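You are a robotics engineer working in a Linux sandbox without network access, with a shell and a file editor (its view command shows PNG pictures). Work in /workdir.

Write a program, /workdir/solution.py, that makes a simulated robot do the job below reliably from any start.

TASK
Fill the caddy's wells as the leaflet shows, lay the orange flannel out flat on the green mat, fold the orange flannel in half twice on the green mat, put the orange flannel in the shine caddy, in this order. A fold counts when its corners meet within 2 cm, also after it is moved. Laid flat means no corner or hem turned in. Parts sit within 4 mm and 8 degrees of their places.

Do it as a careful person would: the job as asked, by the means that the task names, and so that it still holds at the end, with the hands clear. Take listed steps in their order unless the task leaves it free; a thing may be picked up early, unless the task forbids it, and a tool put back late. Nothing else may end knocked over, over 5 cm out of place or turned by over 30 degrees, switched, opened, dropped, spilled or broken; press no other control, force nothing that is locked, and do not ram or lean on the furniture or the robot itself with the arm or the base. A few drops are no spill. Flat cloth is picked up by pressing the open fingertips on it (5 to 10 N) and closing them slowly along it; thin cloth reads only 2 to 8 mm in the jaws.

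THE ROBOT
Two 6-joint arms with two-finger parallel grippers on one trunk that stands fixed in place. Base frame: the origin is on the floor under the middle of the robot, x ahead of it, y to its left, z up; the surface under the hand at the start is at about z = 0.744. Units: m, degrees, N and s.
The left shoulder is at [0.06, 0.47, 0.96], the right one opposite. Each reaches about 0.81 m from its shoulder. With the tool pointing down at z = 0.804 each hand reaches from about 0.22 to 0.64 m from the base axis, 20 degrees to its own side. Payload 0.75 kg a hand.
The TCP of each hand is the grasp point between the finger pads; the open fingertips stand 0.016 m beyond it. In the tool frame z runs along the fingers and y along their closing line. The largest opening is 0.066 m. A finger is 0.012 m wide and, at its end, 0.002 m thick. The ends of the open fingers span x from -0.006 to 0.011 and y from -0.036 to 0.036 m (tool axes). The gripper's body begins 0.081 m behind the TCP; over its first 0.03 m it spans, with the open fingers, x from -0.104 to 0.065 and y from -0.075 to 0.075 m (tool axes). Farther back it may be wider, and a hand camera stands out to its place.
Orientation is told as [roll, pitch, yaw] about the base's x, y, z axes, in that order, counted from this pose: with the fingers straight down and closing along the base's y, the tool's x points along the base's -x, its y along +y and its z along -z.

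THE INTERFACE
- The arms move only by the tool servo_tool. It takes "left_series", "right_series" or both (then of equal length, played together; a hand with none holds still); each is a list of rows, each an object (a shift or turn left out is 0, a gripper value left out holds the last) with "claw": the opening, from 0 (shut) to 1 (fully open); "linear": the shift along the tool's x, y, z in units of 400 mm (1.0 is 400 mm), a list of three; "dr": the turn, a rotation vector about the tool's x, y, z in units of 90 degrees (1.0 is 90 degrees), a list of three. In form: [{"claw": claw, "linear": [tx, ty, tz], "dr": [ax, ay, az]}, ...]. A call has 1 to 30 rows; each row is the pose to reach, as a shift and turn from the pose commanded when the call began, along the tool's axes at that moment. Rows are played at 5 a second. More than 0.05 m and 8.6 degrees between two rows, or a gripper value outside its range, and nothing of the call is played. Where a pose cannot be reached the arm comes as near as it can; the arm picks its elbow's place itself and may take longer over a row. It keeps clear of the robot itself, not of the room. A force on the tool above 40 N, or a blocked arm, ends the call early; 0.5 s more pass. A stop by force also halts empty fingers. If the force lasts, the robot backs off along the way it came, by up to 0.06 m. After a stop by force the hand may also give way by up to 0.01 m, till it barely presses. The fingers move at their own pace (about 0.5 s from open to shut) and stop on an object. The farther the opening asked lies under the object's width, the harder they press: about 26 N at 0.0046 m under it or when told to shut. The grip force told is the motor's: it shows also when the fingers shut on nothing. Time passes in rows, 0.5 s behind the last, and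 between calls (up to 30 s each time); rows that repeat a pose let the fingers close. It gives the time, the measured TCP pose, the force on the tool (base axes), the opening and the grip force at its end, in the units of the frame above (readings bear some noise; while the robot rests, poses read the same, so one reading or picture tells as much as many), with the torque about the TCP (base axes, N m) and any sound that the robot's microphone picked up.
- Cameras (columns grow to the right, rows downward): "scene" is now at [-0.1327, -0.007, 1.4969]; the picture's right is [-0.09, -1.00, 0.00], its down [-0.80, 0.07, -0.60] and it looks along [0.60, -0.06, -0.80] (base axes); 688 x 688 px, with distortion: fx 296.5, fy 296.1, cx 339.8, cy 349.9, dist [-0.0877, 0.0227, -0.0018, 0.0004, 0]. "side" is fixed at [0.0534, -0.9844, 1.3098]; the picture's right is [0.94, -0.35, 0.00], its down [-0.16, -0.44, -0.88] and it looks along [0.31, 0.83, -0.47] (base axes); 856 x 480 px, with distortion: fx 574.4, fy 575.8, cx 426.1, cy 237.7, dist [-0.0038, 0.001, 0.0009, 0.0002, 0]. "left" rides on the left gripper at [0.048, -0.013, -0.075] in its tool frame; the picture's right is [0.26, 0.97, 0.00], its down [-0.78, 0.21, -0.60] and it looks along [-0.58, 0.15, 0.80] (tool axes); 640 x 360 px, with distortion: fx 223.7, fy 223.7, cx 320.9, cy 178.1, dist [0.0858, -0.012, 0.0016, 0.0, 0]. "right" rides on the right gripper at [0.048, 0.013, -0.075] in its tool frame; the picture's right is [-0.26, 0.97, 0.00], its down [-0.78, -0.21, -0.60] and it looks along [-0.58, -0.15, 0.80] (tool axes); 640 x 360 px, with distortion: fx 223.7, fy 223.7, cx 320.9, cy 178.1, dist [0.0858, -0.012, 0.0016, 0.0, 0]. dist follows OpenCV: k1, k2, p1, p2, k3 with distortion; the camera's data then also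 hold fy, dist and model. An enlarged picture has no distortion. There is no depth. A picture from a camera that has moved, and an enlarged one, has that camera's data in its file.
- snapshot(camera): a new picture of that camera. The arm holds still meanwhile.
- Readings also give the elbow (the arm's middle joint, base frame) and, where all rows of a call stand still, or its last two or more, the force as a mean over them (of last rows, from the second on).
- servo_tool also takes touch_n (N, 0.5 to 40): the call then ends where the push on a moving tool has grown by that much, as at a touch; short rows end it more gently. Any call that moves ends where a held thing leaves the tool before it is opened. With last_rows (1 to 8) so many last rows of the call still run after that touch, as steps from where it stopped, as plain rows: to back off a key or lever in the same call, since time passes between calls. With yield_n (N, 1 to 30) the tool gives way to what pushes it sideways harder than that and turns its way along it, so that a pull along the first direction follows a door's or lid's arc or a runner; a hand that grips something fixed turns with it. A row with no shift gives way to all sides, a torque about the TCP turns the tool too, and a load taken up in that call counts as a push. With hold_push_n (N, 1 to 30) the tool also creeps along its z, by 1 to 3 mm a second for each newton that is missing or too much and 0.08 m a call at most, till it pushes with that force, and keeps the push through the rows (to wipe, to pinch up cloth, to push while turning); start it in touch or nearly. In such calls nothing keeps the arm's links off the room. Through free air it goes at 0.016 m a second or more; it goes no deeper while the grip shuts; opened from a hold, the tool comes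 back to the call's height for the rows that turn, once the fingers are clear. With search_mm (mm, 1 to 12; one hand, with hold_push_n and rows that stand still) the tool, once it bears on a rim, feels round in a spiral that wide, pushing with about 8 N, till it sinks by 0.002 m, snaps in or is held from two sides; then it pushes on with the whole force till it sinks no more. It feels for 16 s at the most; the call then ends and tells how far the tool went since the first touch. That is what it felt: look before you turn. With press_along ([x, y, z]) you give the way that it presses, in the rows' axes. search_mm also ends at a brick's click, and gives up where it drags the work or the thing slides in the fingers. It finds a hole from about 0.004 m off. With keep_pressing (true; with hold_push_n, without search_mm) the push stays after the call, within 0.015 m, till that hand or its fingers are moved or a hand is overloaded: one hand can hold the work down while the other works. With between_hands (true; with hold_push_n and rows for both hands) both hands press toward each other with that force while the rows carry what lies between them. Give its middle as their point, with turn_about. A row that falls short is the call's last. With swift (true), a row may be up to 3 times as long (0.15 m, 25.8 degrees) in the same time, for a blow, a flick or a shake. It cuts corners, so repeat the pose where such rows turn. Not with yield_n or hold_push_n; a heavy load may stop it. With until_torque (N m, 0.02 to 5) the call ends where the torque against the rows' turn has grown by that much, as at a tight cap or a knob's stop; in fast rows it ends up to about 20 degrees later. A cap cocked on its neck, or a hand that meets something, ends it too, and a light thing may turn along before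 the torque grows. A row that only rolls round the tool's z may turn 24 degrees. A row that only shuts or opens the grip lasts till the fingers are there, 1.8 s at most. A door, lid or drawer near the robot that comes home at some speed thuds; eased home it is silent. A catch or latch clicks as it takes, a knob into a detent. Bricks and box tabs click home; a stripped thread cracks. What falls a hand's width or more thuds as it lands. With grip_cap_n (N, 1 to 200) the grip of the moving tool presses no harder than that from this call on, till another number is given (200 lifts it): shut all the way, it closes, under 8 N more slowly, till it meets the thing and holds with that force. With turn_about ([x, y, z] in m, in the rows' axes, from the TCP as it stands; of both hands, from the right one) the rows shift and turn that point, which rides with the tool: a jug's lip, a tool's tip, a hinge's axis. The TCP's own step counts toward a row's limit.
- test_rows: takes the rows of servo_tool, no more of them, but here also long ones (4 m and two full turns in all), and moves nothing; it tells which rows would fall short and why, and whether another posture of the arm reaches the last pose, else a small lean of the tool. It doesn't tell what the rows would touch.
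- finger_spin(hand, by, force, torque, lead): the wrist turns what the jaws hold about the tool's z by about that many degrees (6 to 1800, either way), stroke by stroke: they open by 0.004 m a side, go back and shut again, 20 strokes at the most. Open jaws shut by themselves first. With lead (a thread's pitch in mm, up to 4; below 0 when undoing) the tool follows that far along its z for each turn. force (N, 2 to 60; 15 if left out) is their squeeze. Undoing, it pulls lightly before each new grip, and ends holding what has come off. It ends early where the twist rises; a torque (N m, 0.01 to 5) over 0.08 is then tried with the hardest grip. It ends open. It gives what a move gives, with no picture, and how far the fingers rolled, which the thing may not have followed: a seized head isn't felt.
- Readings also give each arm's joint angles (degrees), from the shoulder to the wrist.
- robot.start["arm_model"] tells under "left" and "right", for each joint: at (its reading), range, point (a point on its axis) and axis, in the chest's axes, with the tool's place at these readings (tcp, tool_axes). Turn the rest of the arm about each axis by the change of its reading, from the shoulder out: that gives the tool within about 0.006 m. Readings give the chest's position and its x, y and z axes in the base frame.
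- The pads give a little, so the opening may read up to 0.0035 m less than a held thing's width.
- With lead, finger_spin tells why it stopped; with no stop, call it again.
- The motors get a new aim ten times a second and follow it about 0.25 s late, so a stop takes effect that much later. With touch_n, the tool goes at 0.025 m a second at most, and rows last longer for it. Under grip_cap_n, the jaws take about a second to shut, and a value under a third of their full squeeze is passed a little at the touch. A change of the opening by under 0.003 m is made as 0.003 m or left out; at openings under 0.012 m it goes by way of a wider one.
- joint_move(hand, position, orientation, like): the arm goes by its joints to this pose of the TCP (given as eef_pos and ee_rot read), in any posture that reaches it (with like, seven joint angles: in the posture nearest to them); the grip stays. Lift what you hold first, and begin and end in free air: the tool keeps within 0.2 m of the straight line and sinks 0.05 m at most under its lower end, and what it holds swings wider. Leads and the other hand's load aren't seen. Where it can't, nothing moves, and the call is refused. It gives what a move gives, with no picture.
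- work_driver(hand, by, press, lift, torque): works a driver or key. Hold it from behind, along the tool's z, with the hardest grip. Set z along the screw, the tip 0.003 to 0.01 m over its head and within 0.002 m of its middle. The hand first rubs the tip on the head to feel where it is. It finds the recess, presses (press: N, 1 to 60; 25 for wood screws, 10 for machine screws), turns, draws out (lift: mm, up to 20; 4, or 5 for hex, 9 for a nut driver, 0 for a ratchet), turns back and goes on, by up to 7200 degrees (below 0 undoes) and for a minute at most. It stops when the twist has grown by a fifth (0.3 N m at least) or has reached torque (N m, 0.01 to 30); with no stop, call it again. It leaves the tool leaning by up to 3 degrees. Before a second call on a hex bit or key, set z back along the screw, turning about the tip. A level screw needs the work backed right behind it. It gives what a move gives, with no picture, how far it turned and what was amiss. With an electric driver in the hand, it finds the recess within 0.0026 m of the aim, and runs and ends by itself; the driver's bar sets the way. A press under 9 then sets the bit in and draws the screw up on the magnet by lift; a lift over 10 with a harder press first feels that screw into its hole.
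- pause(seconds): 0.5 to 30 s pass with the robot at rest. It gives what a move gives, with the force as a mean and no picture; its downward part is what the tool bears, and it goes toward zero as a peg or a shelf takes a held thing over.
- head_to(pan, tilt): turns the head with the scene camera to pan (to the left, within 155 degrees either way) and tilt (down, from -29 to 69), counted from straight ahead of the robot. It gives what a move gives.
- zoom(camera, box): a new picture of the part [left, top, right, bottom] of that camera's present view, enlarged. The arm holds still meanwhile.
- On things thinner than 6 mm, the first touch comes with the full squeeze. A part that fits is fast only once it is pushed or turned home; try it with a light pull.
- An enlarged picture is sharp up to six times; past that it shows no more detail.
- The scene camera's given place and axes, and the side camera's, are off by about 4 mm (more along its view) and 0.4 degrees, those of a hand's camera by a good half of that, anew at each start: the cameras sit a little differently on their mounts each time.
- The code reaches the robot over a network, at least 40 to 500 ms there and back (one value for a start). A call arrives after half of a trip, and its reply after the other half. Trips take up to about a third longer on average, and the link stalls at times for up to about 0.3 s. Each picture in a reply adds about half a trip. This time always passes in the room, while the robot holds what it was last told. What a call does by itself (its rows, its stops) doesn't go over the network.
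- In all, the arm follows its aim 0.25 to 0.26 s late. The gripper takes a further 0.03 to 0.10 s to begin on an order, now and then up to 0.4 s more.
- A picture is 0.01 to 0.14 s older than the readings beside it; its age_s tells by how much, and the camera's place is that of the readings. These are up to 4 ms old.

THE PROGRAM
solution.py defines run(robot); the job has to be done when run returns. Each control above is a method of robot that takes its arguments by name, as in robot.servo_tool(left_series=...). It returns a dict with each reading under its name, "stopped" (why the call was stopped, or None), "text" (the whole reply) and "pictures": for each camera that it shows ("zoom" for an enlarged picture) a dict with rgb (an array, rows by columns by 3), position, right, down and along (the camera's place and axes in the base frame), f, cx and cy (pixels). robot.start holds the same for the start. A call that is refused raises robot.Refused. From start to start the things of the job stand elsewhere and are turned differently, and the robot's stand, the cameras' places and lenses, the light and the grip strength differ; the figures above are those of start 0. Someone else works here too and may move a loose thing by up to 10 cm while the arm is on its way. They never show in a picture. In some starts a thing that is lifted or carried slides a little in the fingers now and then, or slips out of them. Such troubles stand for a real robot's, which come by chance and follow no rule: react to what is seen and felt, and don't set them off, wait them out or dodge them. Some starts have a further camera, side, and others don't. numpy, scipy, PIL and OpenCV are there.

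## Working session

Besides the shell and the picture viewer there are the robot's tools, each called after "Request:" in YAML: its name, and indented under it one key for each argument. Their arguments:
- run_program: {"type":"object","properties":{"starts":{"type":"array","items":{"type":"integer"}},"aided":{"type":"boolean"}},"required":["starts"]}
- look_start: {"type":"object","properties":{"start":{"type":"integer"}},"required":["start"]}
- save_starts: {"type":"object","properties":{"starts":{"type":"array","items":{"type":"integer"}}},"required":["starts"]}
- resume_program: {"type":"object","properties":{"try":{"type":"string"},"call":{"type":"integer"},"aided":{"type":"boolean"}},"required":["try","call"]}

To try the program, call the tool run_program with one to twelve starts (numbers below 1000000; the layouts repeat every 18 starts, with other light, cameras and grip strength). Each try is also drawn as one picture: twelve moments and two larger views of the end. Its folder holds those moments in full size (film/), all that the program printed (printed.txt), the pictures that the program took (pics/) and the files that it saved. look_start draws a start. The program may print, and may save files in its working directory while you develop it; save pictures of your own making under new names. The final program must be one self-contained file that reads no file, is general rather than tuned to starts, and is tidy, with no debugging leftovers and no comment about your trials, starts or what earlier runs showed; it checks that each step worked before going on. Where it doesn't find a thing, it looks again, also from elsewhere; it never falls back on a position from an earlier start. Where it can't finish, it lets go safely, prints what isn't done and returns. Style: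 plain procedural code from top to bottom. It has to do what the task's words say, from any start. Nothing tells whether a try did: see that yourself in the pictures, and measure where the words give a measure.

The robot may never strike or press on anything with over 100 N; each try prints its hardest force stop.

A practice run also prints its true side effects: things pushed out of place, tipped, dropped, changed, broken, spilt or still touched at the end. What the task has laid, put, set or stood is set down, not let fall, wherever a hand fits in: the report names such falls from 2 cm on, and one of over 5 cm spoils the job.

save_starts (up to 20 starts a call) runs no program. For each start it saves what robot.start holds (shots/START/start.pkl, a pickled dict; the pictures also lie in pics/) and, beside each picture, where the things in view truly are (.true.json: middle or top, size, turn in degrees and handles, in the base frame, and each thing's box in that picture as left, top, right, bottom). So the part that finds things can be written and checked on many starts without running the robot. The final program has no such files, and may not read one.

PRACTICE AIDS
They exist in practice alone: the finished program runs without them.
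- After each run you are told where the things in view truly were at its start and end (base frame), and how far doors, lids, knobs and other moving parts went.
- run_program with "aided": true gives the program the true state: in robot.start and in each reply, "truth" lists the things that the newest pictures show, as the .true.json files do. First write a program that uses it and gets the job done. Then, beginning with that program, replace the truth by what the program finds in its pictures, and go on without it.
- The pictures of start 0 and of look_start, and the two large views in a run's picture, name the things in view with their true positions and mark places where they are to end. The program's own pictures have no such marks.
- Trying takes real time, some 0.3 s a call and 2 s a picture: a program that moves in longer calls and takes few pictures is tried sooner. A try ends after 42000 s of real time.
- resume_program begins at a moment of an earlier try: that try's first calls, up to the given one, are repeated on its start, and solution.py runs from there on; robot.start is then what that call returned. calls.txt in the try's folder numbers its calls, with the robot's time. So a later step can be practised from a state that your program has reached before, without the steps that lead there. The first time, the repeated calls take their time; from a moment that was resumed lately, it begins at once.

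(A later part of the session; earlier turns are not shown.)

```bash
cd /workdir && cat dev/35_flannel.py dev/50_flatten.py dev/70_stow.py dev/80_job.py; cat dev/x_face.py | head -40
```

```text
# ---------------------------------------------------------------- seeing the flannel

FLANNEL = 0.27  # the length of its sides
FIRST_STRIPE = 0.064  # how far from each hem a red stripe runs
SPREAD = 0.016  # a hem that shows less amiss than this has nothing turned in
CLOTH_Z = 0.745
CELL = 0.001


def tints_at(view, points):
    """The warmth, redness and glow seen at points. The flannel's warmth is over 1 where it faces the camera, less on folds."""
    colours = sample(log_colours(view, 0.6), project(view, points))
    red, green, blue = np.moveaxis(np.where(colours > 0, colours - state["bench"], 0), -1, 0)
    redness = red - green - 0.39 * (red - blue)
    red = np.where(colours[..., 0] > math.log(256), np.maximum(red, green + 0.7 * (green - blue)), red)  # overexposed
    return red - blue, redness, 1.8 * red - blue


def stripes_in(warmth, redness, mask):
    """How much redder than the rest of the flannel each place is, without the sheen of its slopes."""
    return redness - np.median(redness[mask]) - 0.25 * np.maximum(np.median(warmth[mask]) - warmth, 0)


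def map_flannel(view, low, high, cell=CELL):
    """Maps of the flannel from above, or None."""
    grid = level_grid(low, high, cell, CLOTH_Z)
    warmth, redness, glow = tints_at(view, grid)
    over_caddy = np.all(np.abs(to_frame(state["caddy"], grid)[..., :2] - [0.008, -0.008]) < CADDY_HALF + 0.012 + cell, -1)
    cores = patches(opened(glow > 1.0, 3), 0.0004 / cell ** 2)
    near = cv2.distanceTransform(np.uint8(~np.any(cores, 0)), cv2.DIST_L2, 3) * cell < 0.012 if cores else False
    found = patches(near & np.where(over_caddy, glow > 1.0, warmth > 0.4), 0.008 / cell ** 2)
    if not found:
        return None
    mask = max(found, key=lambda patch: np.maximum(glow[patch] - 1.1, 0).sum())
    return {"grid": grid, "warmth": warmth, "stripes": stripes_in(warmth, redness, mask), "mask": filled(mask)}


def outline_of(flannel):
    """The outline as evenly spaced points, anticlockwise from above."""
    rows = max(cv2.findContours(flannel["mask"].astype(np.uint8), cv2.RETR_EXTERNAL, cv2.CHAIN_APPROX_NONE)[0], key=len)
    points = gaussian_filter1d(flannel["grid"][rows[:, 0, 1], rows[:, 0, 0]], 0.8, axis=0, mode="wrap")
    if cv2.contourArea(points[:, :2].astype(np.float32), True) < 0:
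        points = points[::-1]
    points = np.r_[points, points[:1]]
    run = np.r_[0, np.cumsum(np.linalg.norm(np.diff(points, axis=0), axis=1))]
    return np.stack([np.interp(np.arange(0, run[-1], CELL), run, points[:, k]) for k in range(3)], -1)


def mapped(flannel, name, points):
    """Values of one of the flannel's maps at points."""
    cells = (np.asarray(points) - flannel["grid"][0, 0])[..., 1::-1] / CELL
    return sample(flannel[name].astype(np.float32), cells)


def stripe_depths(flannel, start, end, parts=3):
    """How far to the left of a line a stripe runs along it, in so many parts of its length."""
    depths = np.arange(0.011, 0.102, CELL)
    lines = start + np.linspace(0.04, 0.96, 60)[:, None, None] * (end - start) + depths[:, None] * np.cross(UP, unit(end - start))
    redness = gaussian_filter1d(mapped(flannel, "stripes", lines), 1.0, axis=1)
    contrast = np.clip(redness[:, 7:-7] - np.maximum(redness[:, :-14], redness[:, 14:]), -0.02, 0.15)
    return depths[7:-7][contrast.reshape(parts, 60 // parts, -1).mean(1).argmax(1)]


def dent_depths(flannel, start, end):
    """How far to the left of a line the flannel begins, at a hundred places along it."""
    depths = np.arange(-0.02, 0.08, CELL)
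    lines = np.linspace(start, end, 100)[:, None] + depths[:, None] * np.cross(UP, unit(end - start))
    return depths[((mapped(flannel, "mask", lines) > 0.5) | (depths == depths[-1])).argmax(1)]


def courses(outline, blur):
    """The bearing of the outline at each of its points, smoothed over so many of them."""
    tangents = gaussian_filter1d(outline, blur, axis=0, order=1, mode="wrap")
    return np.arctan2(tangents[:, 1], tangents[:, 0])


def stripe_contrast(flannel, starts, bearings, reaches):
    """How clearly a stripe runs along each ray from starts, up to 1."""
    ways = np.stack([np.cos(bearings), np.sin(bearings), 0 * bearings], -1)[..., None, None, :]
    points = starts[..., None, None, :] + reaches[:, None, None] * ways + np.c_[[-0.007, 0.0, 0.007]] * np.cross(UP, ways)
    redness = np.where(mapped(flannel, "mask", points) > 0.99, mapped(flannel, "stripes", points), np.nan)
    return np.nan_to_num(np.clip(redness[..., 1] - redness[..., ::2].max(-1), -0.05, 0.2)).mean(-1) / 0.2


def hem_signs(flannel):
    """For each point of the outline: how clearly a stripe meets it squarely, and how much it looks like a thin edge."""
    outline, course = flannel["outline"], courses(flannel["outline"], 12)
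    slants = np.radians(np.arange(-60, 61, 7.5))
    contrast = stripe_contrast(flannel, outline[:, None], course[:, None] + math.pi / 2 + slants, np.arange(0.004, 0.032, 0.002))
    best = contrast.max(1)
    crossing = (best == maximum_filter1d(best, 31, mode="wrap")) * np.clip(3 * best - 0.5, 0, 1) * np.exp(
        -(slants[contrast.argmax(1)] / 0.6) ** 4)
    inward = np.stack([-np.sin(course), np.cos(course), 0 * course], -1)
    beside = stripe_contrast(flannel, outline[:, None] + np.c_[np.arange(0.052, 0.071, 0.002)] * inward[:, None],
                             np.repeat(course[:, None], 10, 1), np.arange(-0.012, 0.013, 0.003)).max(1)
    return crossing, np.clip(2 * beside, 0, 1), mapped(flannel, "warmth", outline + 0.003 * inward) - np.percentile(flannel["warmth"][flannel["mask"]], 60)


def find_hems(flannel):
    """Stretches of the outline, running anticlockwise, each with a score that tells how much it looks like a hem.

    Three stripes cross a hem squarely, and a fourth runs beside it."""
    outline, fine = flannel["outline"], courses(flannel["outline"], 4)
    bends = np.abs(wrapped(np.roll(fine, -10) - np.roll(fine, 10)))
    kinks = (bends > 0.85) & (bends == maximum_filter1d(bends, 15, mode="wrap"))
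    crossing, beside, rim = hem_signs(flannel)
    runs = []
    for middle in {*np.flatnonzero(crossing > 0.1), *range(0, len(outline), 40)}:
        halves, stripes = [], 0.6 * crossing[middle]
        for way in (-1, 1):
            half = (middle + way * np.arange(170)) % len(outline)
            stripe = 55 + np.argmax(crossing[half[55:100]])
            crossed = crossing[half[stripe]] * (np.abs(wrapped(fine[half[:stripe - 8]] - fine[middle])).max() < 1.2)
            first, last = (stripe + 10, stripe + 60) if crossed > 0.1 else (0, 135)
            halves.append(half[:first + np.argmax(np.r_[kinks[half[first:last]], True]) + 1])
            stripes += crossed
        run = np.r_[halves[0][:0:-1], halves[1]]
        chord = outline[run[-1]] - outline[run[0]]
        length = np.linalg.norm(chord)
        if length > 0.13:
            runs.append(((0.3 + stripes) * (1 + beside[run].mean()) * math.exp(2 * min(np.median(rim[run]), -0.1))
                         * length ** 3 / (CELL * len(run)) ** 2 * (1 - 0.25 * unit(chord)[1]), run))
    hems = []
    for score, run in sorted(runs, key=lambda run: -run[0]):
        if not any(run[len(run) // 2] in hem for _, hem in hems):
            hems.append((score, run))
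    return [(score, outline[hem]) for score, hem in hems]


def near_hem(flannel, yaw):
    """The left and right corner of the edge that faces the robot, and by how much it differs from a spread hem."""
    outline = outline_of(flannel)
    depth = outline @ heading(yaw)
    edge = outline[(depth < depth.min() + 0.06) & (np.abs(wrapped(courses(outline, 4) - yaw + math.pi / 2)) < 0.9)]
    dx, dy, x, y = cv2.fitLine(edge[:, :2].astype(np.float32) / CELL, cv2.DIST_HUBER, 0, 0.01, 0.01).ravel()
    frame = (x * CELL, y * CELL, yaw + wrapped(math.atan2(dy, dx) + math.pi / 2 - yaw, math.pi))
    local = to_frame(frame, flannel["grid"][flannel["mask"]])
    ends = np.percentile(local[local[:, 0] < 0.04, 1], (99.8, 0.2))
    left, right = from_frame(frame, [[0.0, end, CLOTH_Z] for end in ends])
    gaps = np.linalg.norm(outline - np.array([left, right])[:, None], axis=2).min(1)
    state["why"] = np.round(1000 * np.array([*gaps, np.abs(dent_depths(flannel, left, right)[6:-6]).max(), *(stripe_depths(flannel, left, right) - FIRST_STRIPE), ends[0] - ends[1]]))
    return left, right, max(*gaps, np.abs(dent_depths(flannel, left, right)[6:-6]).max(), 0.7 * abs(ends[0] - ends[1] - FLANNEL),
                            np.abs(stripe_depths(flannel, left, right) - FIRST_STRIPE).max())


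def fit_box(outline):
    """The corners where the four straight sides of an outline meet: far left, near left, near right, far right."""
    yaw = wrapped(math.radians(cv2.minAreaRect(outline[:, :2].astype(np.float32))[2]), math.pi / 2)
    local = to_frame((0, 0, yaw), outline)
    low, high = local.min(0), local.max(0)
    sides = []
    for axis, bound in ((0, high), (1, high), (0, low), (1, low)):
        share = (local[:, 1 - axis] - low[1 - axis]) / (high - low)[1 - axis]
        side = outline[(np.abs(local[:, axis] - bound[axis]) < 0.4 * (high - low)[axis]) & (np.abs(share - 0.5) < 0.36)]
        if len(side) < 10:
            return from_frame((0, 0, yaw), [[high[0], high[1], CLOTH_Z], [low[0], high[1], CLOTH_Z],
                                            [low[0], low[1], CLOTH_Z], [high[0], low[1], CLOTH_Z]])
        dx, dy, x, y = cv2.fitLine(side[:, :2].astype(np.float32) / CELL, cv2.DIST_HUBER, 0, 0.01, 0.01).ravel()
        sides.append(np.cross([x * CELL, y * CELL, 1.0], [dx, dy, 0.0]))
    meets = np.cross(sides, np.roll(sides, -1, 0))
    return np.c_[meets[:, :2] / meets[:, 2:], [CLOTH_Z] * 4]


def describe(flannel):
    flannel["outline"] = outline_of(flannel)
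    flannel["middle"] = flannel["grid"][flannel["mask"]].mean(0)
    flannel["area"] = flannel["mask"].sum() * CELL ** 2
    flannel["box"] = box = fit_box(flannel["outline"])
    flannel["sides"] = np.linalg.norm(box - np.roll(box, 1, 0), axis=1)
    flannel["gaps"] = np.linalg.norm(flannel["outline"] - box[:, None], axis=2).min(1)
    flannel["dents"] = np.array([dent_depths(flannel, box[k], box[(k + 1) % 4]) for k in range(4)])
    flannel["tucks"] = FIRST_STRIPE - np.array([stripe_depths(flannel, box[k], box[(k + 1) % 4]) for k in range(4)])
    flannel["frame"] = np.r_[box.mean(0)[:2], bearing(box[0] + box[3] - box[1] - box[2])]
    return flannel


def look_at_flannel():
    """Finds the flannel in a wide view and maps it from an enlarged one. The hands must be out of the way."""
    for attempt in range(3):
        view = scene_view()
        state["bench"] = bench_seen(view)
        rough = map_flannel(view, BENCH_LOW, BENCH_HIGH, 0.003)
        if rough is not None:
            points = rough["grid"][rough["mask"]]
            low, high = points.min(0) - 0.025, points.max(0) + 0.025
            flannel = map_flannel(scene_zoom(corners_of(np.r_[(low + high)[:2] / 2, 0], (high - low) / 2, CLOTH_Z)),
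                                  low, high)
            if flannel is not None:
                return describe(flannel)
    raise Trouble("the flannel was not found")


# ---------------------------------------------------------------- laying the flannel flat

def work_place():
    """The frame on the mat where the flannel is to lie: as near the middle between the arms as the mat allows."""
    wanted = to_frame(state["mat"], [0.445, 0.0, 0.0]) * (0.55, 1.0, 1.0)
    return np.r_[from_frame(state["mat"], np.clip(wanted, (-0.02, -0.03, 0.0), (0.042, 0.03, 0.0)))[:2], state["mat"][2]]


def landing():
    """The frame at the middle of the flannel's near hem, when it lies at that place."""
    return np.r_[from_frame(work_place(), [-FLANNEL / 2, 0.0, 0.0])[:2], state["mat"][2]]


def lane():
    """The frame at which both hands take a hem best, clear of the caddy and of the bench's edge."""
    return np.array([landing()[0], max(landing()[1], 0.0), state["mat"][2]])


def is_spread(flannel):
    """Whether the flannel lies in one layer, with nothing turned in but perhaps the tips of its corners."""
    dents = np.abs(flannel["dents"][:, 20:-20]).max()
    log("FLAT? dents %.3f gaps %.3f tucks %.3f" % (dents, flannel["gaps"].max(), flannel["tucks"].max()))
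    return (dents < SPREAD and flannel["gaps"].max() < 0.045 and flannel["tucks"].max() < 0.013
            and flannel["sides"].min() > 0.955 * FLANNEL and flannel["area"] > 0.95 * FLANNEL ** 2)


def is_flat(flannel):
    return is_spread(flannel) and flannel["gaps"].max() < SPREAD and flannel["area"] > 0.98 * FLANNEL ** 2


def lies_on_mat(flannel):
    return np.abs(to_frame(state["mat"], flannel["box"])[:, :2]).max() < MAT_HALF + 0.012


def trail(hand):
    """Lifts the held flannel till it hangs free and trails it to the left, between the arms."""
    point, end = held_point(hand), np.array([lane()[0] + 0.06, 0.18 + lane()[1] if hand == "left" else 0.15, 0.0])
    start, facing = at_height([end[0], max(end[1] - 0.45, state["mat"][1] - 0.15)], 0.0), -SIDE[hand] * math.pi / 2
    rolls = [wrapped(angle - bearing(outward(hand, place))) for angle, place in ((facing_of(hand), point), (facing, start))]
    path = []
    for share, z in ((0.0, 0.86), (0.1, 1.0), (0.3, 1.12), (0.6, 1.13), (1.0, 1.11)):
        place = at_height(point + share * (start - point), z)
        path.append(carrying(hand, place, bearing(outward(hand, place)) + rolls[0] + share * (rolls[1] - rolls[0])))
    follow({hand: path}, step=0.04)
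    follow({hand: [carrying(hand, at_height(start + share * (end - start), MAT_Z + height), facing)
                   for share, height in ((0.3, 0.3), (0.58, 0.23), (0.82, 0.11), (0.93, 0.035), (1.0, 0.012))]}, step=0.03)


def release():
    """Lays down whatever the hands hold and clears them away."""
    held = [hand for hand in HANDS if 0.001 < opening(hand) < 0.015]
    if len(held) == 1 and held_point(held[0])[2] > MAT_Z + 0.06:
        park([other(held[0])])
        trail(held[0])
    if held:
        let_go(held)
    park(HANDS)


def hang_out(flannel):
    """One hand lifts the flannel by a place as far from its middle as it can reach, and trails it between the arms."""
    depths = cv2.distanceTransform(flannel["mask"].astype(np.uint8), cv2.DIST_L2, 3) * CELL
    points = flannel["grid"][::6, ::6][depths[::6, ::6] > 0.015]
    for point in points[np.argsort(-np.linalg.norm(points - flannel["middle"], axis=1))]:
        hand, in_caddy = "left" if point[1] > 0 else "right", to_frame(state["caddy"], point)
        if np.all(np.abs(in_caddy - TRAY_MIDDLE)[:2] < 0.07) or np.any(np.abs(in_caddy[:2]) > CADDY_HALF + 0.03):
            pose = pressing(hand, point, bearing(outward(hand, point)))
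            if pose is not None:
                log("HANG OUT", hand, point)
                approach({hand: pose})
                if pinch({hand: pose}, {hand: np.zeros(3)}, HEM_WIDTH):
                    trail(hand)
                return
    raise Trouble("the flannel is out of reach")


def draw(hem):
    """One hand pinches a hem toward its leading end and pulls it to the lane. False if no hand can do that."""
    side = "left" if hem[len(hem) // 2][1] > lane()[1] else "right"
    target = at_height([max(lane()[0] + 0.025, 0.33), lane()[1] - SIDE[side] * 0.04], MAT_Z + 0.03)
    for share, hand in itertools.product((0.22, 0.12, 0.0, -0.15), (side, other(side))):
        point, inward = spot = hem_spot(hem, round(len(hem) * (0.5 + SIDE[side] * share)))
        if np.linalg.norm((target - point)[:2]) < 0.05 or level(target - point) @ inward > 0.4:
            continue
        pose = hem_grip(hand, spot, point + SIDE[hand] * np.cross(inward, UP), 0)
        if pose is not None:
            log("DRAW", hand, point, "%.0f" % math.degrees(bearing(inward)), target)
            if pinch_hem({hand: pose}, {hand: spot}):
                facing = lane()[2] - SIDE[hand] * math.pi / 2 - SIDE[side] * 0.17
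                follow({hand: [carrying(hand, at_height(point + 0.1 * (target - point), target[2]), facing_of(hand)),
                               carrying(hand, target, facing), carrying(hand, target - 0.014 * UP, facing)]}, step=0.02)
                go(goals([hand]), -HEM_WIDTH / 2 * heading(lane()[2]), step=0.005, jaws=HEM_WIDTH)
                go(goals([hand]), 0.06 * UP, step=0.02)
            return True
    return False


def turned_in(flannel, hem):
    """The width of a strip that is turned in along the side at the start of a hem and at its end, of a nearly open flannel."""
    first, last = (np.linalg.norm(flannel["box"] - end, axis=1).argmin() for end in (hem[0], hem[-1]))
    amiss = np.median(np.abs(flannel["tucks"][[first - 1, last]]), 1)
    lacking = FLANNEL - np.linalg.norm(flannel["box"][first] - flannel["box"][last])
    return lacking * (amiss == amiss.max()) * (0.015 < lacking < 0.045 and flannel["area"] > 0.8 * FLANNEL ** 2)


def turn_over(flannel, hem):
    """Both hands lift the flannel by the ends of a hem and lay it down away from the robot. False if they have no room."""
    strips = turned_in(flannel, hem)
    gaps = np.round((SIDE_GAP + strips[:, None] + [0.0, 0.015, 0.03]) / CELL).astype(int)
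    for (first, last), hands in itertools.product(sorted(itertools.product(*gaps), key=sum), (HANDS, HANDS[::-1])):
        spots = dict(zip(hands, (hem_spot(hem, first), hem_spot(hem, len(hem) - 1 - last))))
        poses = hem_grips(spots) if spots["left"][0][1] > spots["right"][0][1] - 0.05 else None
        if poses is not None:
            course = np.r_[hem[first:len(hem) - last:25], [hem[-1 - last]]]
            span = min(np.linalg.norm(np.diff(course, axis=0), axis=1).sum(), FLANNEL - 2 * SIDE_GAP)
            place = landing() if len(hem) * CELL > 0.8 * FLANNEL else lane()
            log("TURN", hands[0], first, last, len(hem), np.ravel([spots[h][0][:2] for h in hands]), "span %.3f" % span)
            if lift_by_hem(poses, spots, span, place):
                free, track = land_hem(place, span, (0.0, 0.012))
                lay_out(track if free is None else np.r_[free[0], track[1:]], span)
            return True
    return False


def open_out(flannel):
    """Turns the flannel over by a likely hem, or draws a much likelier one within reach. False if neither can be done."""
    moves = [(weight * score, weight, hem) for score, hem in find_hems(flannel)[:4] for weight in (1.0, 0.4)]
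    return any(turn_over(flannel, hem) if weight == 1.0 else draw(hem)
               for _, weight, hem in sorted(moves, key=lambda move: -move[0]))


def lay_flat():
    """Works on the flannel until it lies flat on the mat, and gives its map."""
    best, idle, strokes = 0.0, 0, 0
    for count in range(STYLE["rounds"]):
        flannel = seen("look round%d" % count)[0]
        flat = is_flat(flannel)
        if flat and lies_on_mat(flannel):
            return flannel
        if is_spread(flannel) and flannel["gaps"].max() >= SPREAD and strokes < 3 and smooth_corner(flannel):
            strokes += 1
        else:
            idle = 0 if flannel["area"] > min(1.05 * best, 0.8 * FLANNEL ** 2) else idle + 1
            best, strokes = max(best, flannel["area"]), 0
            if idle == 4 or not (flat and slide_flannel(flannel, work_place()) or open_out(flannel)):
                best = 0.0
                hang_out(flannel)
        release()
    raise Trouble("the flannel would not lie flat")


# ---------------------------------------------------------------- putting the flannel in the caddy

TRAY_MIDDLE = np.array([0.04, 0.0, 0.0])  # in the caddy's frame
TRAY_HALF = np.array([0.0975, 0.115])
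# The way of the closed corner over the tray's left wall: left of the tray's middle, height over its floor, and turn.
STOW_PATH = ((0.2, 0.023, -0.2), (0.15, 0.05, -0.4), (0.08, 0.05, -0.6), (0.0, 0.05, -0.6), (-0.05, 0.03, -0.6),
             (-0.07, 0.008, -0.6))


def stow(flannel):
    """The right hand pinches the closed corner, which keeps the layers together, and draws the flannel into the tray."""
    find_caddy([])
    corner = flannel["box"][closed_corner(flannel)]
    inward = level(flannel["box"].mean(0) - corner)
    pose = pressing("right", corner + 0.017 * inward, bearing(np.cross(inward, UP)), 0, 3.0 * inward)
    if pose is None:
        raise Trouble("the folded flannel is out of reach")
    approach({"right": pose})
    if not pinch({"right": pose}, {"right": 0.023 * inward}, 0.05, 9.0, 0.012 * UP):
        return
    log("THICK %.4f" % thickness("right")); cloth("up")
    start = to_frame(state["caddy"], held_point("right")) - TRAY_MIDDLE
    stages = [stage for stage in STOW_PATH[:-1] if stage[0] < start[1]] + [STOW_PATH[-1]]
    follow({"right": [carrying("right", from_frame(state["caddy"], TRAY_MIDDLE + [0.016, left, TRAY_Z + height]),
                               state["caddy"][2] + math.pi / 4 + angle) for left, height, angle in stages]}, step=0.012)
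    cloth("laid")
    set_jaws({"right": 0.03}, 4)
    go(goals(["right"]), 0.09 * UP, step=0.015)


def is_stowed(flannel):
    inside = np.abs(to_frame(state["caddy"], flannel["box"]) - TRAY_MIDDLE)[:, :2] < TRAY_HALF + (0.025, 0.008)
    return is_quartered(flannel) and inside.all()


# ---------------------------------------------------------------- the job

def carry_out(step, flannel, as_before, as_wanted):
    """Repeats a step while the flannel still lies as before. Gives its map once it lies as wanted, else None."""
    for _ in range(4):
        step(flannel)
        release()
        flannel = seen("look " + step.__name__)[0]
        if as_wanted(flannel):
            return flannel
        if not as_before(flannel):
            break
    return None


def fold_and_put_away(undone):
    """Lays the flannel flat, folds it twice and puts it in the caddy. Where a step spoils it, all begins again."""
    for _ in range(STYLE["tries"]):
        undone[:] = STEPS[1:]
        flannel = lay_flat()
        undone[:] = STEPS[2:]
        flannel = carry_out(first_fold, flannel, is_flat, is_doubled)
        flannel = flannel and carry_out(second_fold, flannel, is_doubled, is_quartered)
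        if flannel:
            undone[:] = STEPS[3:]
            flannel = carry_out(stow, press_corners(flannel), is_quartered, is_stowed)
            if flannel and is_stowed(press_corners(flannel)):
                undone.clear()
                return
    raise Trouble("the folds did not hold")


STEPS = ("fill the caddy's wells", "lay the flannel flat on the mat", "fold it twice", "put it in the caddy")

STRIPE = 0.061
TAKEN = 0.015  # how deep the jaws take a raised hem

def hem_frame(flannel, left, right):
    """The frame at the middle of the hem between two corners, were it flat, as the stripes tell."""
    along = level(right - left)
    inward = np.cross(UP, along)
    depths = stripe_depths(flannel, left, right)
    first, last = (left + share * (right - left) + (depth - STRIPE) * inward for share, depth in ((0.2, depths[0]), (0.8, depths[2])))
    sides = (stripe_depths(flannel, left + 0.095 * inward, left + 0.015 * inward, 1)[0],
             stripe_depths(flannel, right + 0.015 * inward, right + 0.095 * inward, 1)[0])
    log("HEMFRAME", np.round(1000 * depths), np.round(1000 * np.array(sides)), "between %.0f" % (1000 * (np.linalg.norm(right - left) - sum(sides))))
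    middle, across, _ = line_of(first, last)
    return np.r_[(middle + (sides[0] - sides[1]) / 2 * along)[:2], across - math.pi / 2]


def twist(centre, place, angle):
    """Both hands press on the flat flannel and turn it about its middle, which moves from a centre to a place."""
    paths = {}
    for hand in HANDS:
        paths[hand] = []
        for share in np.linspace(0, 1, 5):
            swing = (share - 0.5) * angle
            point = surface_at(np.r_[centre[:2] + share * (place[:2] - centre[:2]), 0.0] + 0.1 * heading(SIDE[hand] * math.pi / 2 + swing))
            paths[hand].append(carrying(hand, point + 0.004 * UP, -SIDE[hand] * 0.9 + swing, least=10))
    first = {hand: path[0] for hand, path in paths.items()}
    log("TWIST apart", [apart({h: paths[h][k] for h in HANDS}) for k in range(5)], "lean", [round(math.degrees(math.acos(-p[1][2, 2]))) for h in HANDS for p in paths[h][::2]])
    if held_point("left")[2] > 0.9:
        approach(first)
    go(first, 0.03 * UP, step=0.03, jaws=0.0)
    press(first, 4.0)
    follow({hand: path[1:] for hand, path in paths.items()}, step=0.008)
    rise(HANDS, 0.035 * UP)


def turn_round(flannel, place):
    frame = flannel["frame"]
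    total = wrapped(place[2] - frame[2] + math.pi)
    for k in range(3):
```

```bash
cd /workdir && cat dev/25_hands.py; cat dev/dbg.py | head -90; cat dev/dry.py; grep -n "def leaning" -A22 dev/*.py | grep -v old | head -60
```

```text
# ---------------------------------------------------------------- placing the fingertips

# Points that enclose the gripper's body, the housing on its front and the camera on its back, in tool axes.
HAND_HULL = np.array([[x, y, z] for x in (-0.035, 0.035) for y in (-0.075, 0.075) for z in (-0.075, -0.15)]
                     + [[x, y, z] for x, z in ((-0.104, -0.081), (-0.13, -0.11), (-0.11, -0.15), (0.068, -0.06))
                        for y in (-0.028, 0.028)])


def tips_at(point, axes):
    return point - axes @ FINGERTIP, axes


def tips_of(hand):
    position, axes = hand_pose(hand)
    return position + axes @ FINGERTIP


def shifted(pose, shift):
    return pose[0] + shift, pose[1]


def level(vector):
    return unit(at_height(vector, 0.0))


def other(hand):
    return HANDS[hand == "left"]


def nearer_first(point):
    return sorted(HANDS, key=lambda hand: np.linalg.norm(point - SHOULDER[hand]))


def surface_at(points):
    """The points on the bench, the mat or the caddy under or over these."""
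    points = np.array(points, float)
    in_caddy = to_frame(state["caddy"], points)[..., :2]
    on_mat = np.all(np.abs(to_frame(state["mat"], points)[..., :2]) < MAT_HALF + 0.01, -1)
    points[..., 2] = np.where(np.all(np.abs(in_caddy) < CADDY_HALF, -1),
                              np.where(in_caddy[..., 0] < DECK_BACK, DECK_Z, TRAY_Z), np.where(on_mat, MAT_Z, BENCH_Z))
    return points


def is_free(hand, position, axes, width=0.05):
    """Whether a pose is within reach, with a little to spare, and clear of bench, robot's stand and leaflet."""
    if not within_reach(hand, position + 0.012 * outward(hand, position) - 0.01 * UP, axes):
        return False
    fingers = [[x * (0.008 + 0.3 * rise), y * (width / 2 + 0.004 + 0.55 * rise), TIP - rise]
               for rise in np.arange(0.036, 0.08, 0.006) for x in (1, -1) for y in (1, -1)]
    shape = np.r_[HAND_HULL, fingers]
    aim = motor_aim(hand, readings_for(hand, position, axes), 0.0)
    hull = position + shape @ axes.T
    both = np.r_[hull, aim[0] + shape @ aim[1].T]
    beyond = to_frame(state["mat"], hull)[:, 0] - MAT_HALF - 0.5 * (hull[:, 2] - BENCH_Z)
    return bool(hull[:, 2].min() > MAT_Z + 0.006 and not np.any((both[:, 0] < PLATFORM_X) & (both[:, 2] < PLATFORM_Z + 0.005))
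                and not np.any((beyond > 0) & (hull[:, 2] < 1.03) & (hull[:, 1] < state["mat"][1] + 0.13)))


def leaning(hand, point, facing, toward, leans, tilt=np.zeros(3)):
    """The first free pose with the fingertips at a point, among those that lean toward a direction by these degrees."""
    for lean in leans:
        pose = tips_at(point, tool_axes(facing, np.radians(lean * toward + tilt)))
        if is_free(hand, *pose):
            return pose
    return None


def carrying(hand, point, facing, tilt=np.zeros(3), least=0):
    """A free pose with the fingertips at a point, or as near it as there is one, leaning no more than it must."""
    home = at_height(SHOULDER[hand] + 0.35 * heading(-0.7 * SIDE[hand]), max(point[2], 0.9))
    for share in np.linspace(0, 1, 41):
        place = point + share * (home - point)
        pose = (leaning(hand, place, facing, outward(hand, place), range(least, 75, 2), tilt)
                or leaning(hand, place, facing, -heading(0), range(3, 31, 3), tilt))
        if pose is not None:
            return pose
    raise Trouble("a place is out of reach")


def apart(poses):
    """Whether the two hands are clear of each other in these poses."""
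    hulls = [poses[hand][0] + HAND_HULL @ poses[hand][1].T for hand in HANDS]
    ways = np.array([heading(angle) + slope * UP for angle in np.arange(0, 6.3, 0.1) for slope in (-0.4, -0.2, 0, 0.2, 0.4)]).T
    return bool(np.any((hulls[0] @ ways).min(0) > (hulls[1] @ ways).max(0)))


def go(poses, shift=np.zeros(3), **options):
    return follow({hand: [shifted(pose, shift)] for hand, pose in poses.items()}, **options)


def goals(hands):
    return {hand: state["goal"][hand] for hand in hands}


def approach(poses, height=0.07):
    """Brings hands from where they are to a height over their poses, keeping well above the bench."""
    paths = {}
    for hand, pose in poses.items():
        above = shifted(pose, height * UP)
        on_way = blend(hand, state["goal"][hand], above, 0.6, True)
        paths[hand] = [(at_height(on_way[0], max(on_way[0][2], 0.93)), on_way[1]), above]
    follow(paths, step=0.045, swing=True)


def push_down(hands, push):
    """The options of a call in which the hands press straight down."""
    down = np.zeros(3)
    for hand in hands:
        high, low = (pose_of(hand, readings_for(hand, *shifted(state["goal"][hand], z * UP))) for z in (0.0, -0.01))
        down += unit(low[0] - high[0]) @ state["aim"][hand][1]
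    return {"hold_push_n": push, "press_along": unit(down).tolist()}


def pitched(facing, pitch):
    return tool_axes(facing, pitch * heading(facing))


def facing_of(hand):
    return attitude(state["goal"][hand][1])[0]


def held_point(hand):
    position, axes = state["goal"][hand]
    return position + axes @ FINGERTIP


import pickle, time, copy, base64, zlib
CALLS = []
VIEWS = []
MARKS = {}
BASE = [0]
_command = command
def command(name, **arguments):
    try:
        reply = _command(name, **arguments)
    except state["robot"].Refused as e:
        log("REFUSED", name, str(e)[:200]); raise
    if reply.get("truth"):
        state.setdefault("truth", {}).update({t["name"]: t for t in reply["truth"]})
    CALLS.append((name, arguments, {k: v for k, v in reply.items() if k not in ("pictures",)}))
    if reply.get("stopped"): log("STOPPED", name, str(reply["stopped"])[:150])
    for m in re.findall(r"\w+ hand out of reach.*", reply.get("text", "")): log("SHORT", m[:5], m[55:160])
    return reply
def _keep(f):
    def g(*a, **k):
        v = f(*a, **k); VIEWS.append((len(CALLS), dict({k: x for k, x in v.items() if k != "rgb"}, truth=dict(state.get("truth", {}))))); return v
    return g
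hand_view, scene_zoom, scene_view = _keep(hand_view), _keep(scene_zoom), _keep(scene_view)
def log(*a):
    with np.printoptions(precision=4, suppress=True, linewidth=250), open("log.txt", "a") as f:
        print(BASE[0] + len(CALLS), "t%.0f" % state["readings"]["clock"], *a, file=f)
def thing(name):
    return state.get("truth", {}).get(name) or [t for t in state["robot"].start["truth"] if t["name"] == name][0]
def show(hand, tag=""):
    p, R = hand_pose(hand); g, G = state["goal"][hand]; r = state["readings"]
    log(tag, hand, p, "miss", np.round((p - g) * 1000, 1), np.round(np.degrees(turn_between(G, R)), 1), "F", r[hand + "_wrist_force"], "w", r[hand + "_grip_width"], r[hand + "_finger_force"])
def _plain():
    s = {k: v for k, v in state.items() if k not in ("robot", "lens", "readings")}
    s["lens"] = dict({k: v for k, v in state["lens"].items() if k not in ("rgb", "colours")}, shape=state["lens"]["rgb"].shape)
    s["readings"] = {k: v for k, v in state["readings"].items() if k not in ("pictures", "text", "truth")}
    return copy.deepcopy(s)
def mark(name):
    MARKS[name] = (BASE[0] + len(CALLS), _plain()); log("MARK", name); dump()
def restore(robot):
    ms = pickle.loads(zlib.decompress(base64.b64decode(SAVED)))
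    n, s = min(ms if isinstance(ms, list) else [ms], key=lambda m: abs(m[1]["readings"]["clock"] - robot.start["clock"]) + np.abs(np.subtract(m[1]["readings"]["left_eef_pos"], robot.start["left_eef_pos"])).sum() * 1000)
    BASE[0] = n; state["push"] = {h: 0.0 for h in HANDS}; state["astray"] = set(); state.update(s); state["robot"] = robot
    state["lens"]["rgb"] = np.zeros(state["lens"]["shape"], np.uint8)
    log("RESTORED", robot.start.get("clock"))
def dump():
    pickle.dump((CALLS, VIEWS, _plain()), open("log.pkl", "wb")); pickle.dump(MARKS, open("marks.pkl", "wb"))
def guarded(f):
    def run(robot):
        try:
            f(robot)
        except Exception:
            import traceback
            log(traceback.format_exc()); print(traceback.format_exc().splitlines()[-1][-80:])
        dump()
    return run
def prepare(robot):
    begin(robot)
    key = tuple(round(float(v), 2) for v in (state["lens"]["f"], state["lens"]["cx"]))
    known = [v for k, v in pickle.loads(zlib.decompress(base64.b64decode(CACHE))).items() if k[-2:] == key]
    park(HANDS)
    if known:
        state.update(known[0])
        for hand in HANDS: state["goal"][hand] = hand_pose(hand)
        log("cached calibration")
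    else:
        survey()
        for hand in HANDS:
            calibrate(hand); park([hand])
        mark("calibrated")
def cloth(tag=""):
    t = thing("orange flannel"); c = np.array(t["own_corners"])
    log("CLOTH", tag, t["lies_open"], t["own_corners"], "top", t["top_z"], "sides", np.linalg.norm(c - np.roll(c, 1, 0), axis=1))
    return c + np.r_[state["mat"][:2] - thing("green mat")["top"][:2], 0]
def cloth_now():
    return np.array(thing("orange flannel")["own_corners"])
def look(tag, centre=None, r=0.22):
    m = state["mat"] if centre is None else centre
    scene_zoom(corners_of([m[0], m[1], 0], (r, r), MAT_Z if centre is None else centre[2]))
    return cloth(tag)
STYLE = {"rounds": 12, "tries": 1, "jaws": 0.05, "grip": 0.075, "bias": 0.004}
PEEK = set()
def pairs(c): return np.round(1000 * np.sort([np.linalg.norm(a - b) for i, a in enumerate(c) for b in c[:i]]))
def seen(tag):
    f = look_at_flannel(); VIEWS[-1][1]["tag"] = tag
    c = cloth("%s A %.3f S %s G %s N %.0f %s" % (tag, f["area"] / FLANNEL ** 2, np.round(f["sides"] * 1000), np.round(f["gaps"] * 1000), 1000 * near_hem(f, state["mat"][2])[2], state["why"]))
    mark(tag + "." * sum(k.rstrip(".") == tag for k in MARKS))
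    if "fold" in tag or "carried" in tag or "missed" in tag: log("PAIRS", pairs(c))
    return f, c
def peek(hands, tag):
# kinematic dry run of the cloth steps on all mats
exec(open('/workdir/dev/load.py').read())
exec([l for l in open('/workdir/dev/dbg.py') if l.startswith('STYLE')][0])
def log(*a): pass
def peek(*a): pass
def show(*a): pass
def mark(*a): pass
def cloth(*a): pass
def hand_view(*a): pass
def cloth_now(): return np.zeros((4,3))
TRACE=[]; W={h:0.066 for h in HANDS}; CLASH=[]
def play(aims, claws=None, **o):
    for h,p in aims.items():
        for pose in p: TRACE.append((h,joints_of(h,*pose),pose))
        state['aim'][h]=p[-1]
        if claws and h in claws: W[h]=max(claws[h][-1]*FULL_OPENING,0.003)
    CLASH.append(not apart(state['goal']))
    return {'stopped':None}
def hand_pose(h): return state['goal'][h]
def opening(h): return W[h]
def thickness(h): return 0.0036
def reset_aim(h): pass
def take_stock(h): pass
def covered(p): return 0
def shortfall(*a): return 0.015
def find_caddy(w): pass
_carrying=carrying; SHORT=[]
def carrying(hand, point, *a, **k):
    p=_carrying(hand, point, *a, **k); SHORT.append(np.linalg.norm(p[0]+p[1]@FINGERTIP-point)); return p
def setup(n, seed=0):
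    t=truth_of(n); m=t['green mat']['top']; rng=np.random.default_rng(seed)
    state.update(mat=np.array([m[0],m[1],0.0]),caddy=np.array([m[0]-.01,m[1]-.325,0.0]),errors={h:np.r_[rng.normal(0,.03,6)*(seed>0),np.zeros(24)] for h in HANDS},trim={h:np.zeros(6) for h in HANDS},going={h:np.zeros(6) for h in HANDS},goal={},aim={},slant={h:0. for h in HANDS},push={h:0. for h in HANDS},astray=set())
    for h in HANDS:
        W[h]=0.066
        f=math.radians(35)*SIDE[h]; state['goal'][h]=state['aim'][h]=(at_height(SHOULDER[h]+.27*heading(f),1.06),tool_axes(f))
def report(tag):
    out=''
    for h in HANDS:
        q=np.degrees([x[1] for x in TRACE if x[0]==h])
        if len(q): out+=' %s q2<%3.0f q4 %4.0f..%3.0f q5 %3.0f..%3.0f q6 %4.0f..%3.0f j%3.0f x%.3f'%(h[0],q[:,1].max(),q[:,3].min(),q[:,3].max(),q[:,4].min(),q[:,4].max(),q[:,5].min(),q[:,5].max(),np.abs(np.diff(q,axis=0)).max(),min(x[2][0][0] for x in TRACE if x[0]==h))
    print(tag,out,'short %.0f'%(1000*max(SHORT,default=0)),'clash',sum(CLASH)); TRACE.clear(); SHORT.clear(); CLASH.clear()
def rect(frame,d,w):
    g=level_grid(np.array(frame[:2])-.22,np.array(frame[:2])+.22,CELL,CLOTH_Z); l=np.abs(to_frame(frame,g))
    return describe({'grid':g,'mask':(l[...,0]<d/2)&(l[...,1]<w/2),'stripes':1.0*(np.abs(l[...,0]-d/2+.064)<.002),'warmth':l[...,0]*0+1.3})
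def scene_zoom(r): return None
VIEWS=[[0,{}]]
def map_flannel(v,lo,hi): return rect(((lo[0]+hi[0])/2-.03+.06,(lo[1]+hi[1])/2,0),.12,.27)
_pr=pressing; PIT=[]
def pressing(hand,point,facing,pitch=0,*a):
    p=_pr(hand,point,facing,pitch,*a); PIT.append(None if p is None else round(np.degrees(attitude(p[1])[1])@heading(facing))); return p
def quarter():
    x,y,yaw=fold_place(); return rect((x+.0675,y+.0675,yaw),.135,.135)
SEEN=[None]
def seen(tag): return SEEN[0],None
MATS=(0,1,5,11,16)
if __name__=='__main__':
  for name in sys.argv[2:]:
    for n in MATS:
        setup(n,int(sys.argv[1]))
        try:
            if name=='f1': first_fold(rect(work_place(),.27,.27))
            if name=='turn': print(turn_over(rect((.45,.1,.3),.15,.2),np.linspace([.36,.14+lane()[1],CLOTH_Z],[.34,-.1+lane()[1],CLOTH_Z],240)),end=' '); release()
            if name=='far': print(turn_over(rect((.45,.1,.3),.15,.2),np.linspace([.49,-.1,CLOTH_Z],[.5,.16,CLOTH_Z],260)),end=' '); release()
            if name=='side': print(turn_over(rect((.45,.1,.3),.15,.2),np.linspace([.51,.1,CLOTH_Z],[.3,.03,CLOTH_Z],230)),end=' '); release()
            if name=='side2': print(turn_over(rect((.45,.1,.3),.15,.2),np.linspace([.3,-.03,CLOTH_Z],[.51,0,CLOTH_Z],230)),end=' '); release()
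            if name=='draw': print(draw(np.linspace([.46,.38,CLOTH_Z],[.58,.2,CLOTH_Z],220)),end=' '); release()
            if name=='hang': hang_out(rect((.45,.1,.3),.15,.2)); release()
            if name=='slide': print(slide_flannel(rect(work_place()-[.025,0,0],.27,.27),work_place()),end=' ')
            if name=='f2': x,y,yaw=fold_place(); SEEN[0]=quarter(); second_fold(rect((x+.0675,y,yaw),.135,.27))
            if name=='stow': press_corners(quarter()); stow(quarter())
            park(HANDS)
        except Exception as e:
            import traceback; print('ERR',traceback.format_exc()[-300:])
        report('%s %2d %s'%(name,n,PIT[-4:])); PIT.clear()
dev/25_hands.py:61:def leaning(hand, point, facing, toward, leans, tilt=np.zeros(3)):
dev/25_hands.py-62-    """The first free pose with the fingertips at a point, among those that lean toward a direction by these degrees."""
dev/25_hands.py-63-    for lean in leans:
dev/25_hands.py-64-        pose = tips_at(point, tool_axes(facing, np.radians(lean * toward + tilt)))
dev/25_hands.py-65-        if is_free(hand, *pose):
dev/25_hands.py-66-            return pose
dev/25_hands.py-67-    return None
dev/25_hands.py-68-
dev/25_hands.py-69-
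dev/25_hands.py-70-def carrying(hand, point, facing, tilt=np.zeros(3), least=0):
dev/25_hands.py-71-    """A free pose with the fingertips at a point, or as near it as there is one, leaning no more than it must."""
dev/25_hands.py-72-    home = at_height(SHOULDER[hand] + 0.35 * heading(-0.7 * SIDE[hand]), max(point[2], 0.9))
dev/25_hands.py-73-    for share in np.linspace(0, 1, 41):
dev/25_hands.py-74-        place = point + share * (home - point)
dev/25_hands.py-75-        pose = (leaning(hand, place, facing, outward(hand, place), range(least, 75, 2), tilt)
dev/25_hands.py-76-                or leaning(hand, place, facing, -heading(0), range(3, 31, 3), tilt))
dev/25_hands.py-77-        if pose is not None:
dev/25_hands.py-78-            return pose
dev/25_hands.py-79-    raise Trouble("a place is out of reach")
dev/25_hands.py-80-
dev/25_hands.py-81-
dev/25_hands.py-82-def apart(poses):
dev/25_hands.py-83-    """Whether the two hands are clear of each other in these poses."""
--
dev/30_parts.py:211:def leaning_top(views, number):
dev/30_parts.py-212-    """The top of a part that leans in its well, as some pictures show it, or None."""
dev/30_parts.py-213-    part, well, matches = PARTS[number], well_place(number), []
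dev/30_parts.py-214-    feet = np.concatenate([around(well + z * UP, 0.004, 0.002) for z in (0.002, 0.005, 0.008, 0.011)])
dev/30_parts.py-215-    if coloured(views[0], [well + 0.007 * UP + ring(0.3 * WELL_RADII[number], 12)[0]], GREEN)[0] > 0.5:
dev/30_parts.py-216-        return None
dev/30_parts.py-217-    for axis in (unit(UP + slope * way) for slope in np.arange(0.1, 0.9, 0.06) for way in LYING):
dev/30_parts.py-218-        scores = np.mean([match_part(view, part, feet, axis, 0.002) for view in views], 0)
dev/30_parts.py-219-        matches.append((scores.max(), feet[scores.argmax()] + part["height"] * axis))
dev/30_parts.py-220-    score, top = max(matches, key=lambda match: match[0])
dev/30_parts.py-221-    log("LEANING %.2f" % score, top - well, thing(part["name"])["tilt"])
dev/30_parts.py-222-    return top if score > 0.45 - 0.1 * (len(views) - 1) else None
dev/30_parts.py-223-
dev/30_parts.py-224-
dev/30_parts.py-225-def look_at_wells():
dev/30_parts.py-227-    view = find_caddy([k for k in range(4) if k not in state["filled"]])
dev/30_parts.py-228-    matches = [spot_part(view, part, around(well_place(k), 0.006, 0.002)) for k, part in enumerate(PARTS)]
dev/30_parts.py-229-    state["filled"] = [k for k, (score, place, _) in enumerate(matches)
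dev/30_parts.py-230-                       if score > 0.42 and np.linalg.norm(place - well_place(k)) < 0.006]
dev/30_parts.py-231-    log("WELLS", state["filled"], [("%.2f" % m[0], np.round(1000 * (m[1] - well_place(k))[:2])) for k, m in enumerate(matches)])
dev/30_parts.py-232-    return view
dev/30_parts.py-233-
--
```

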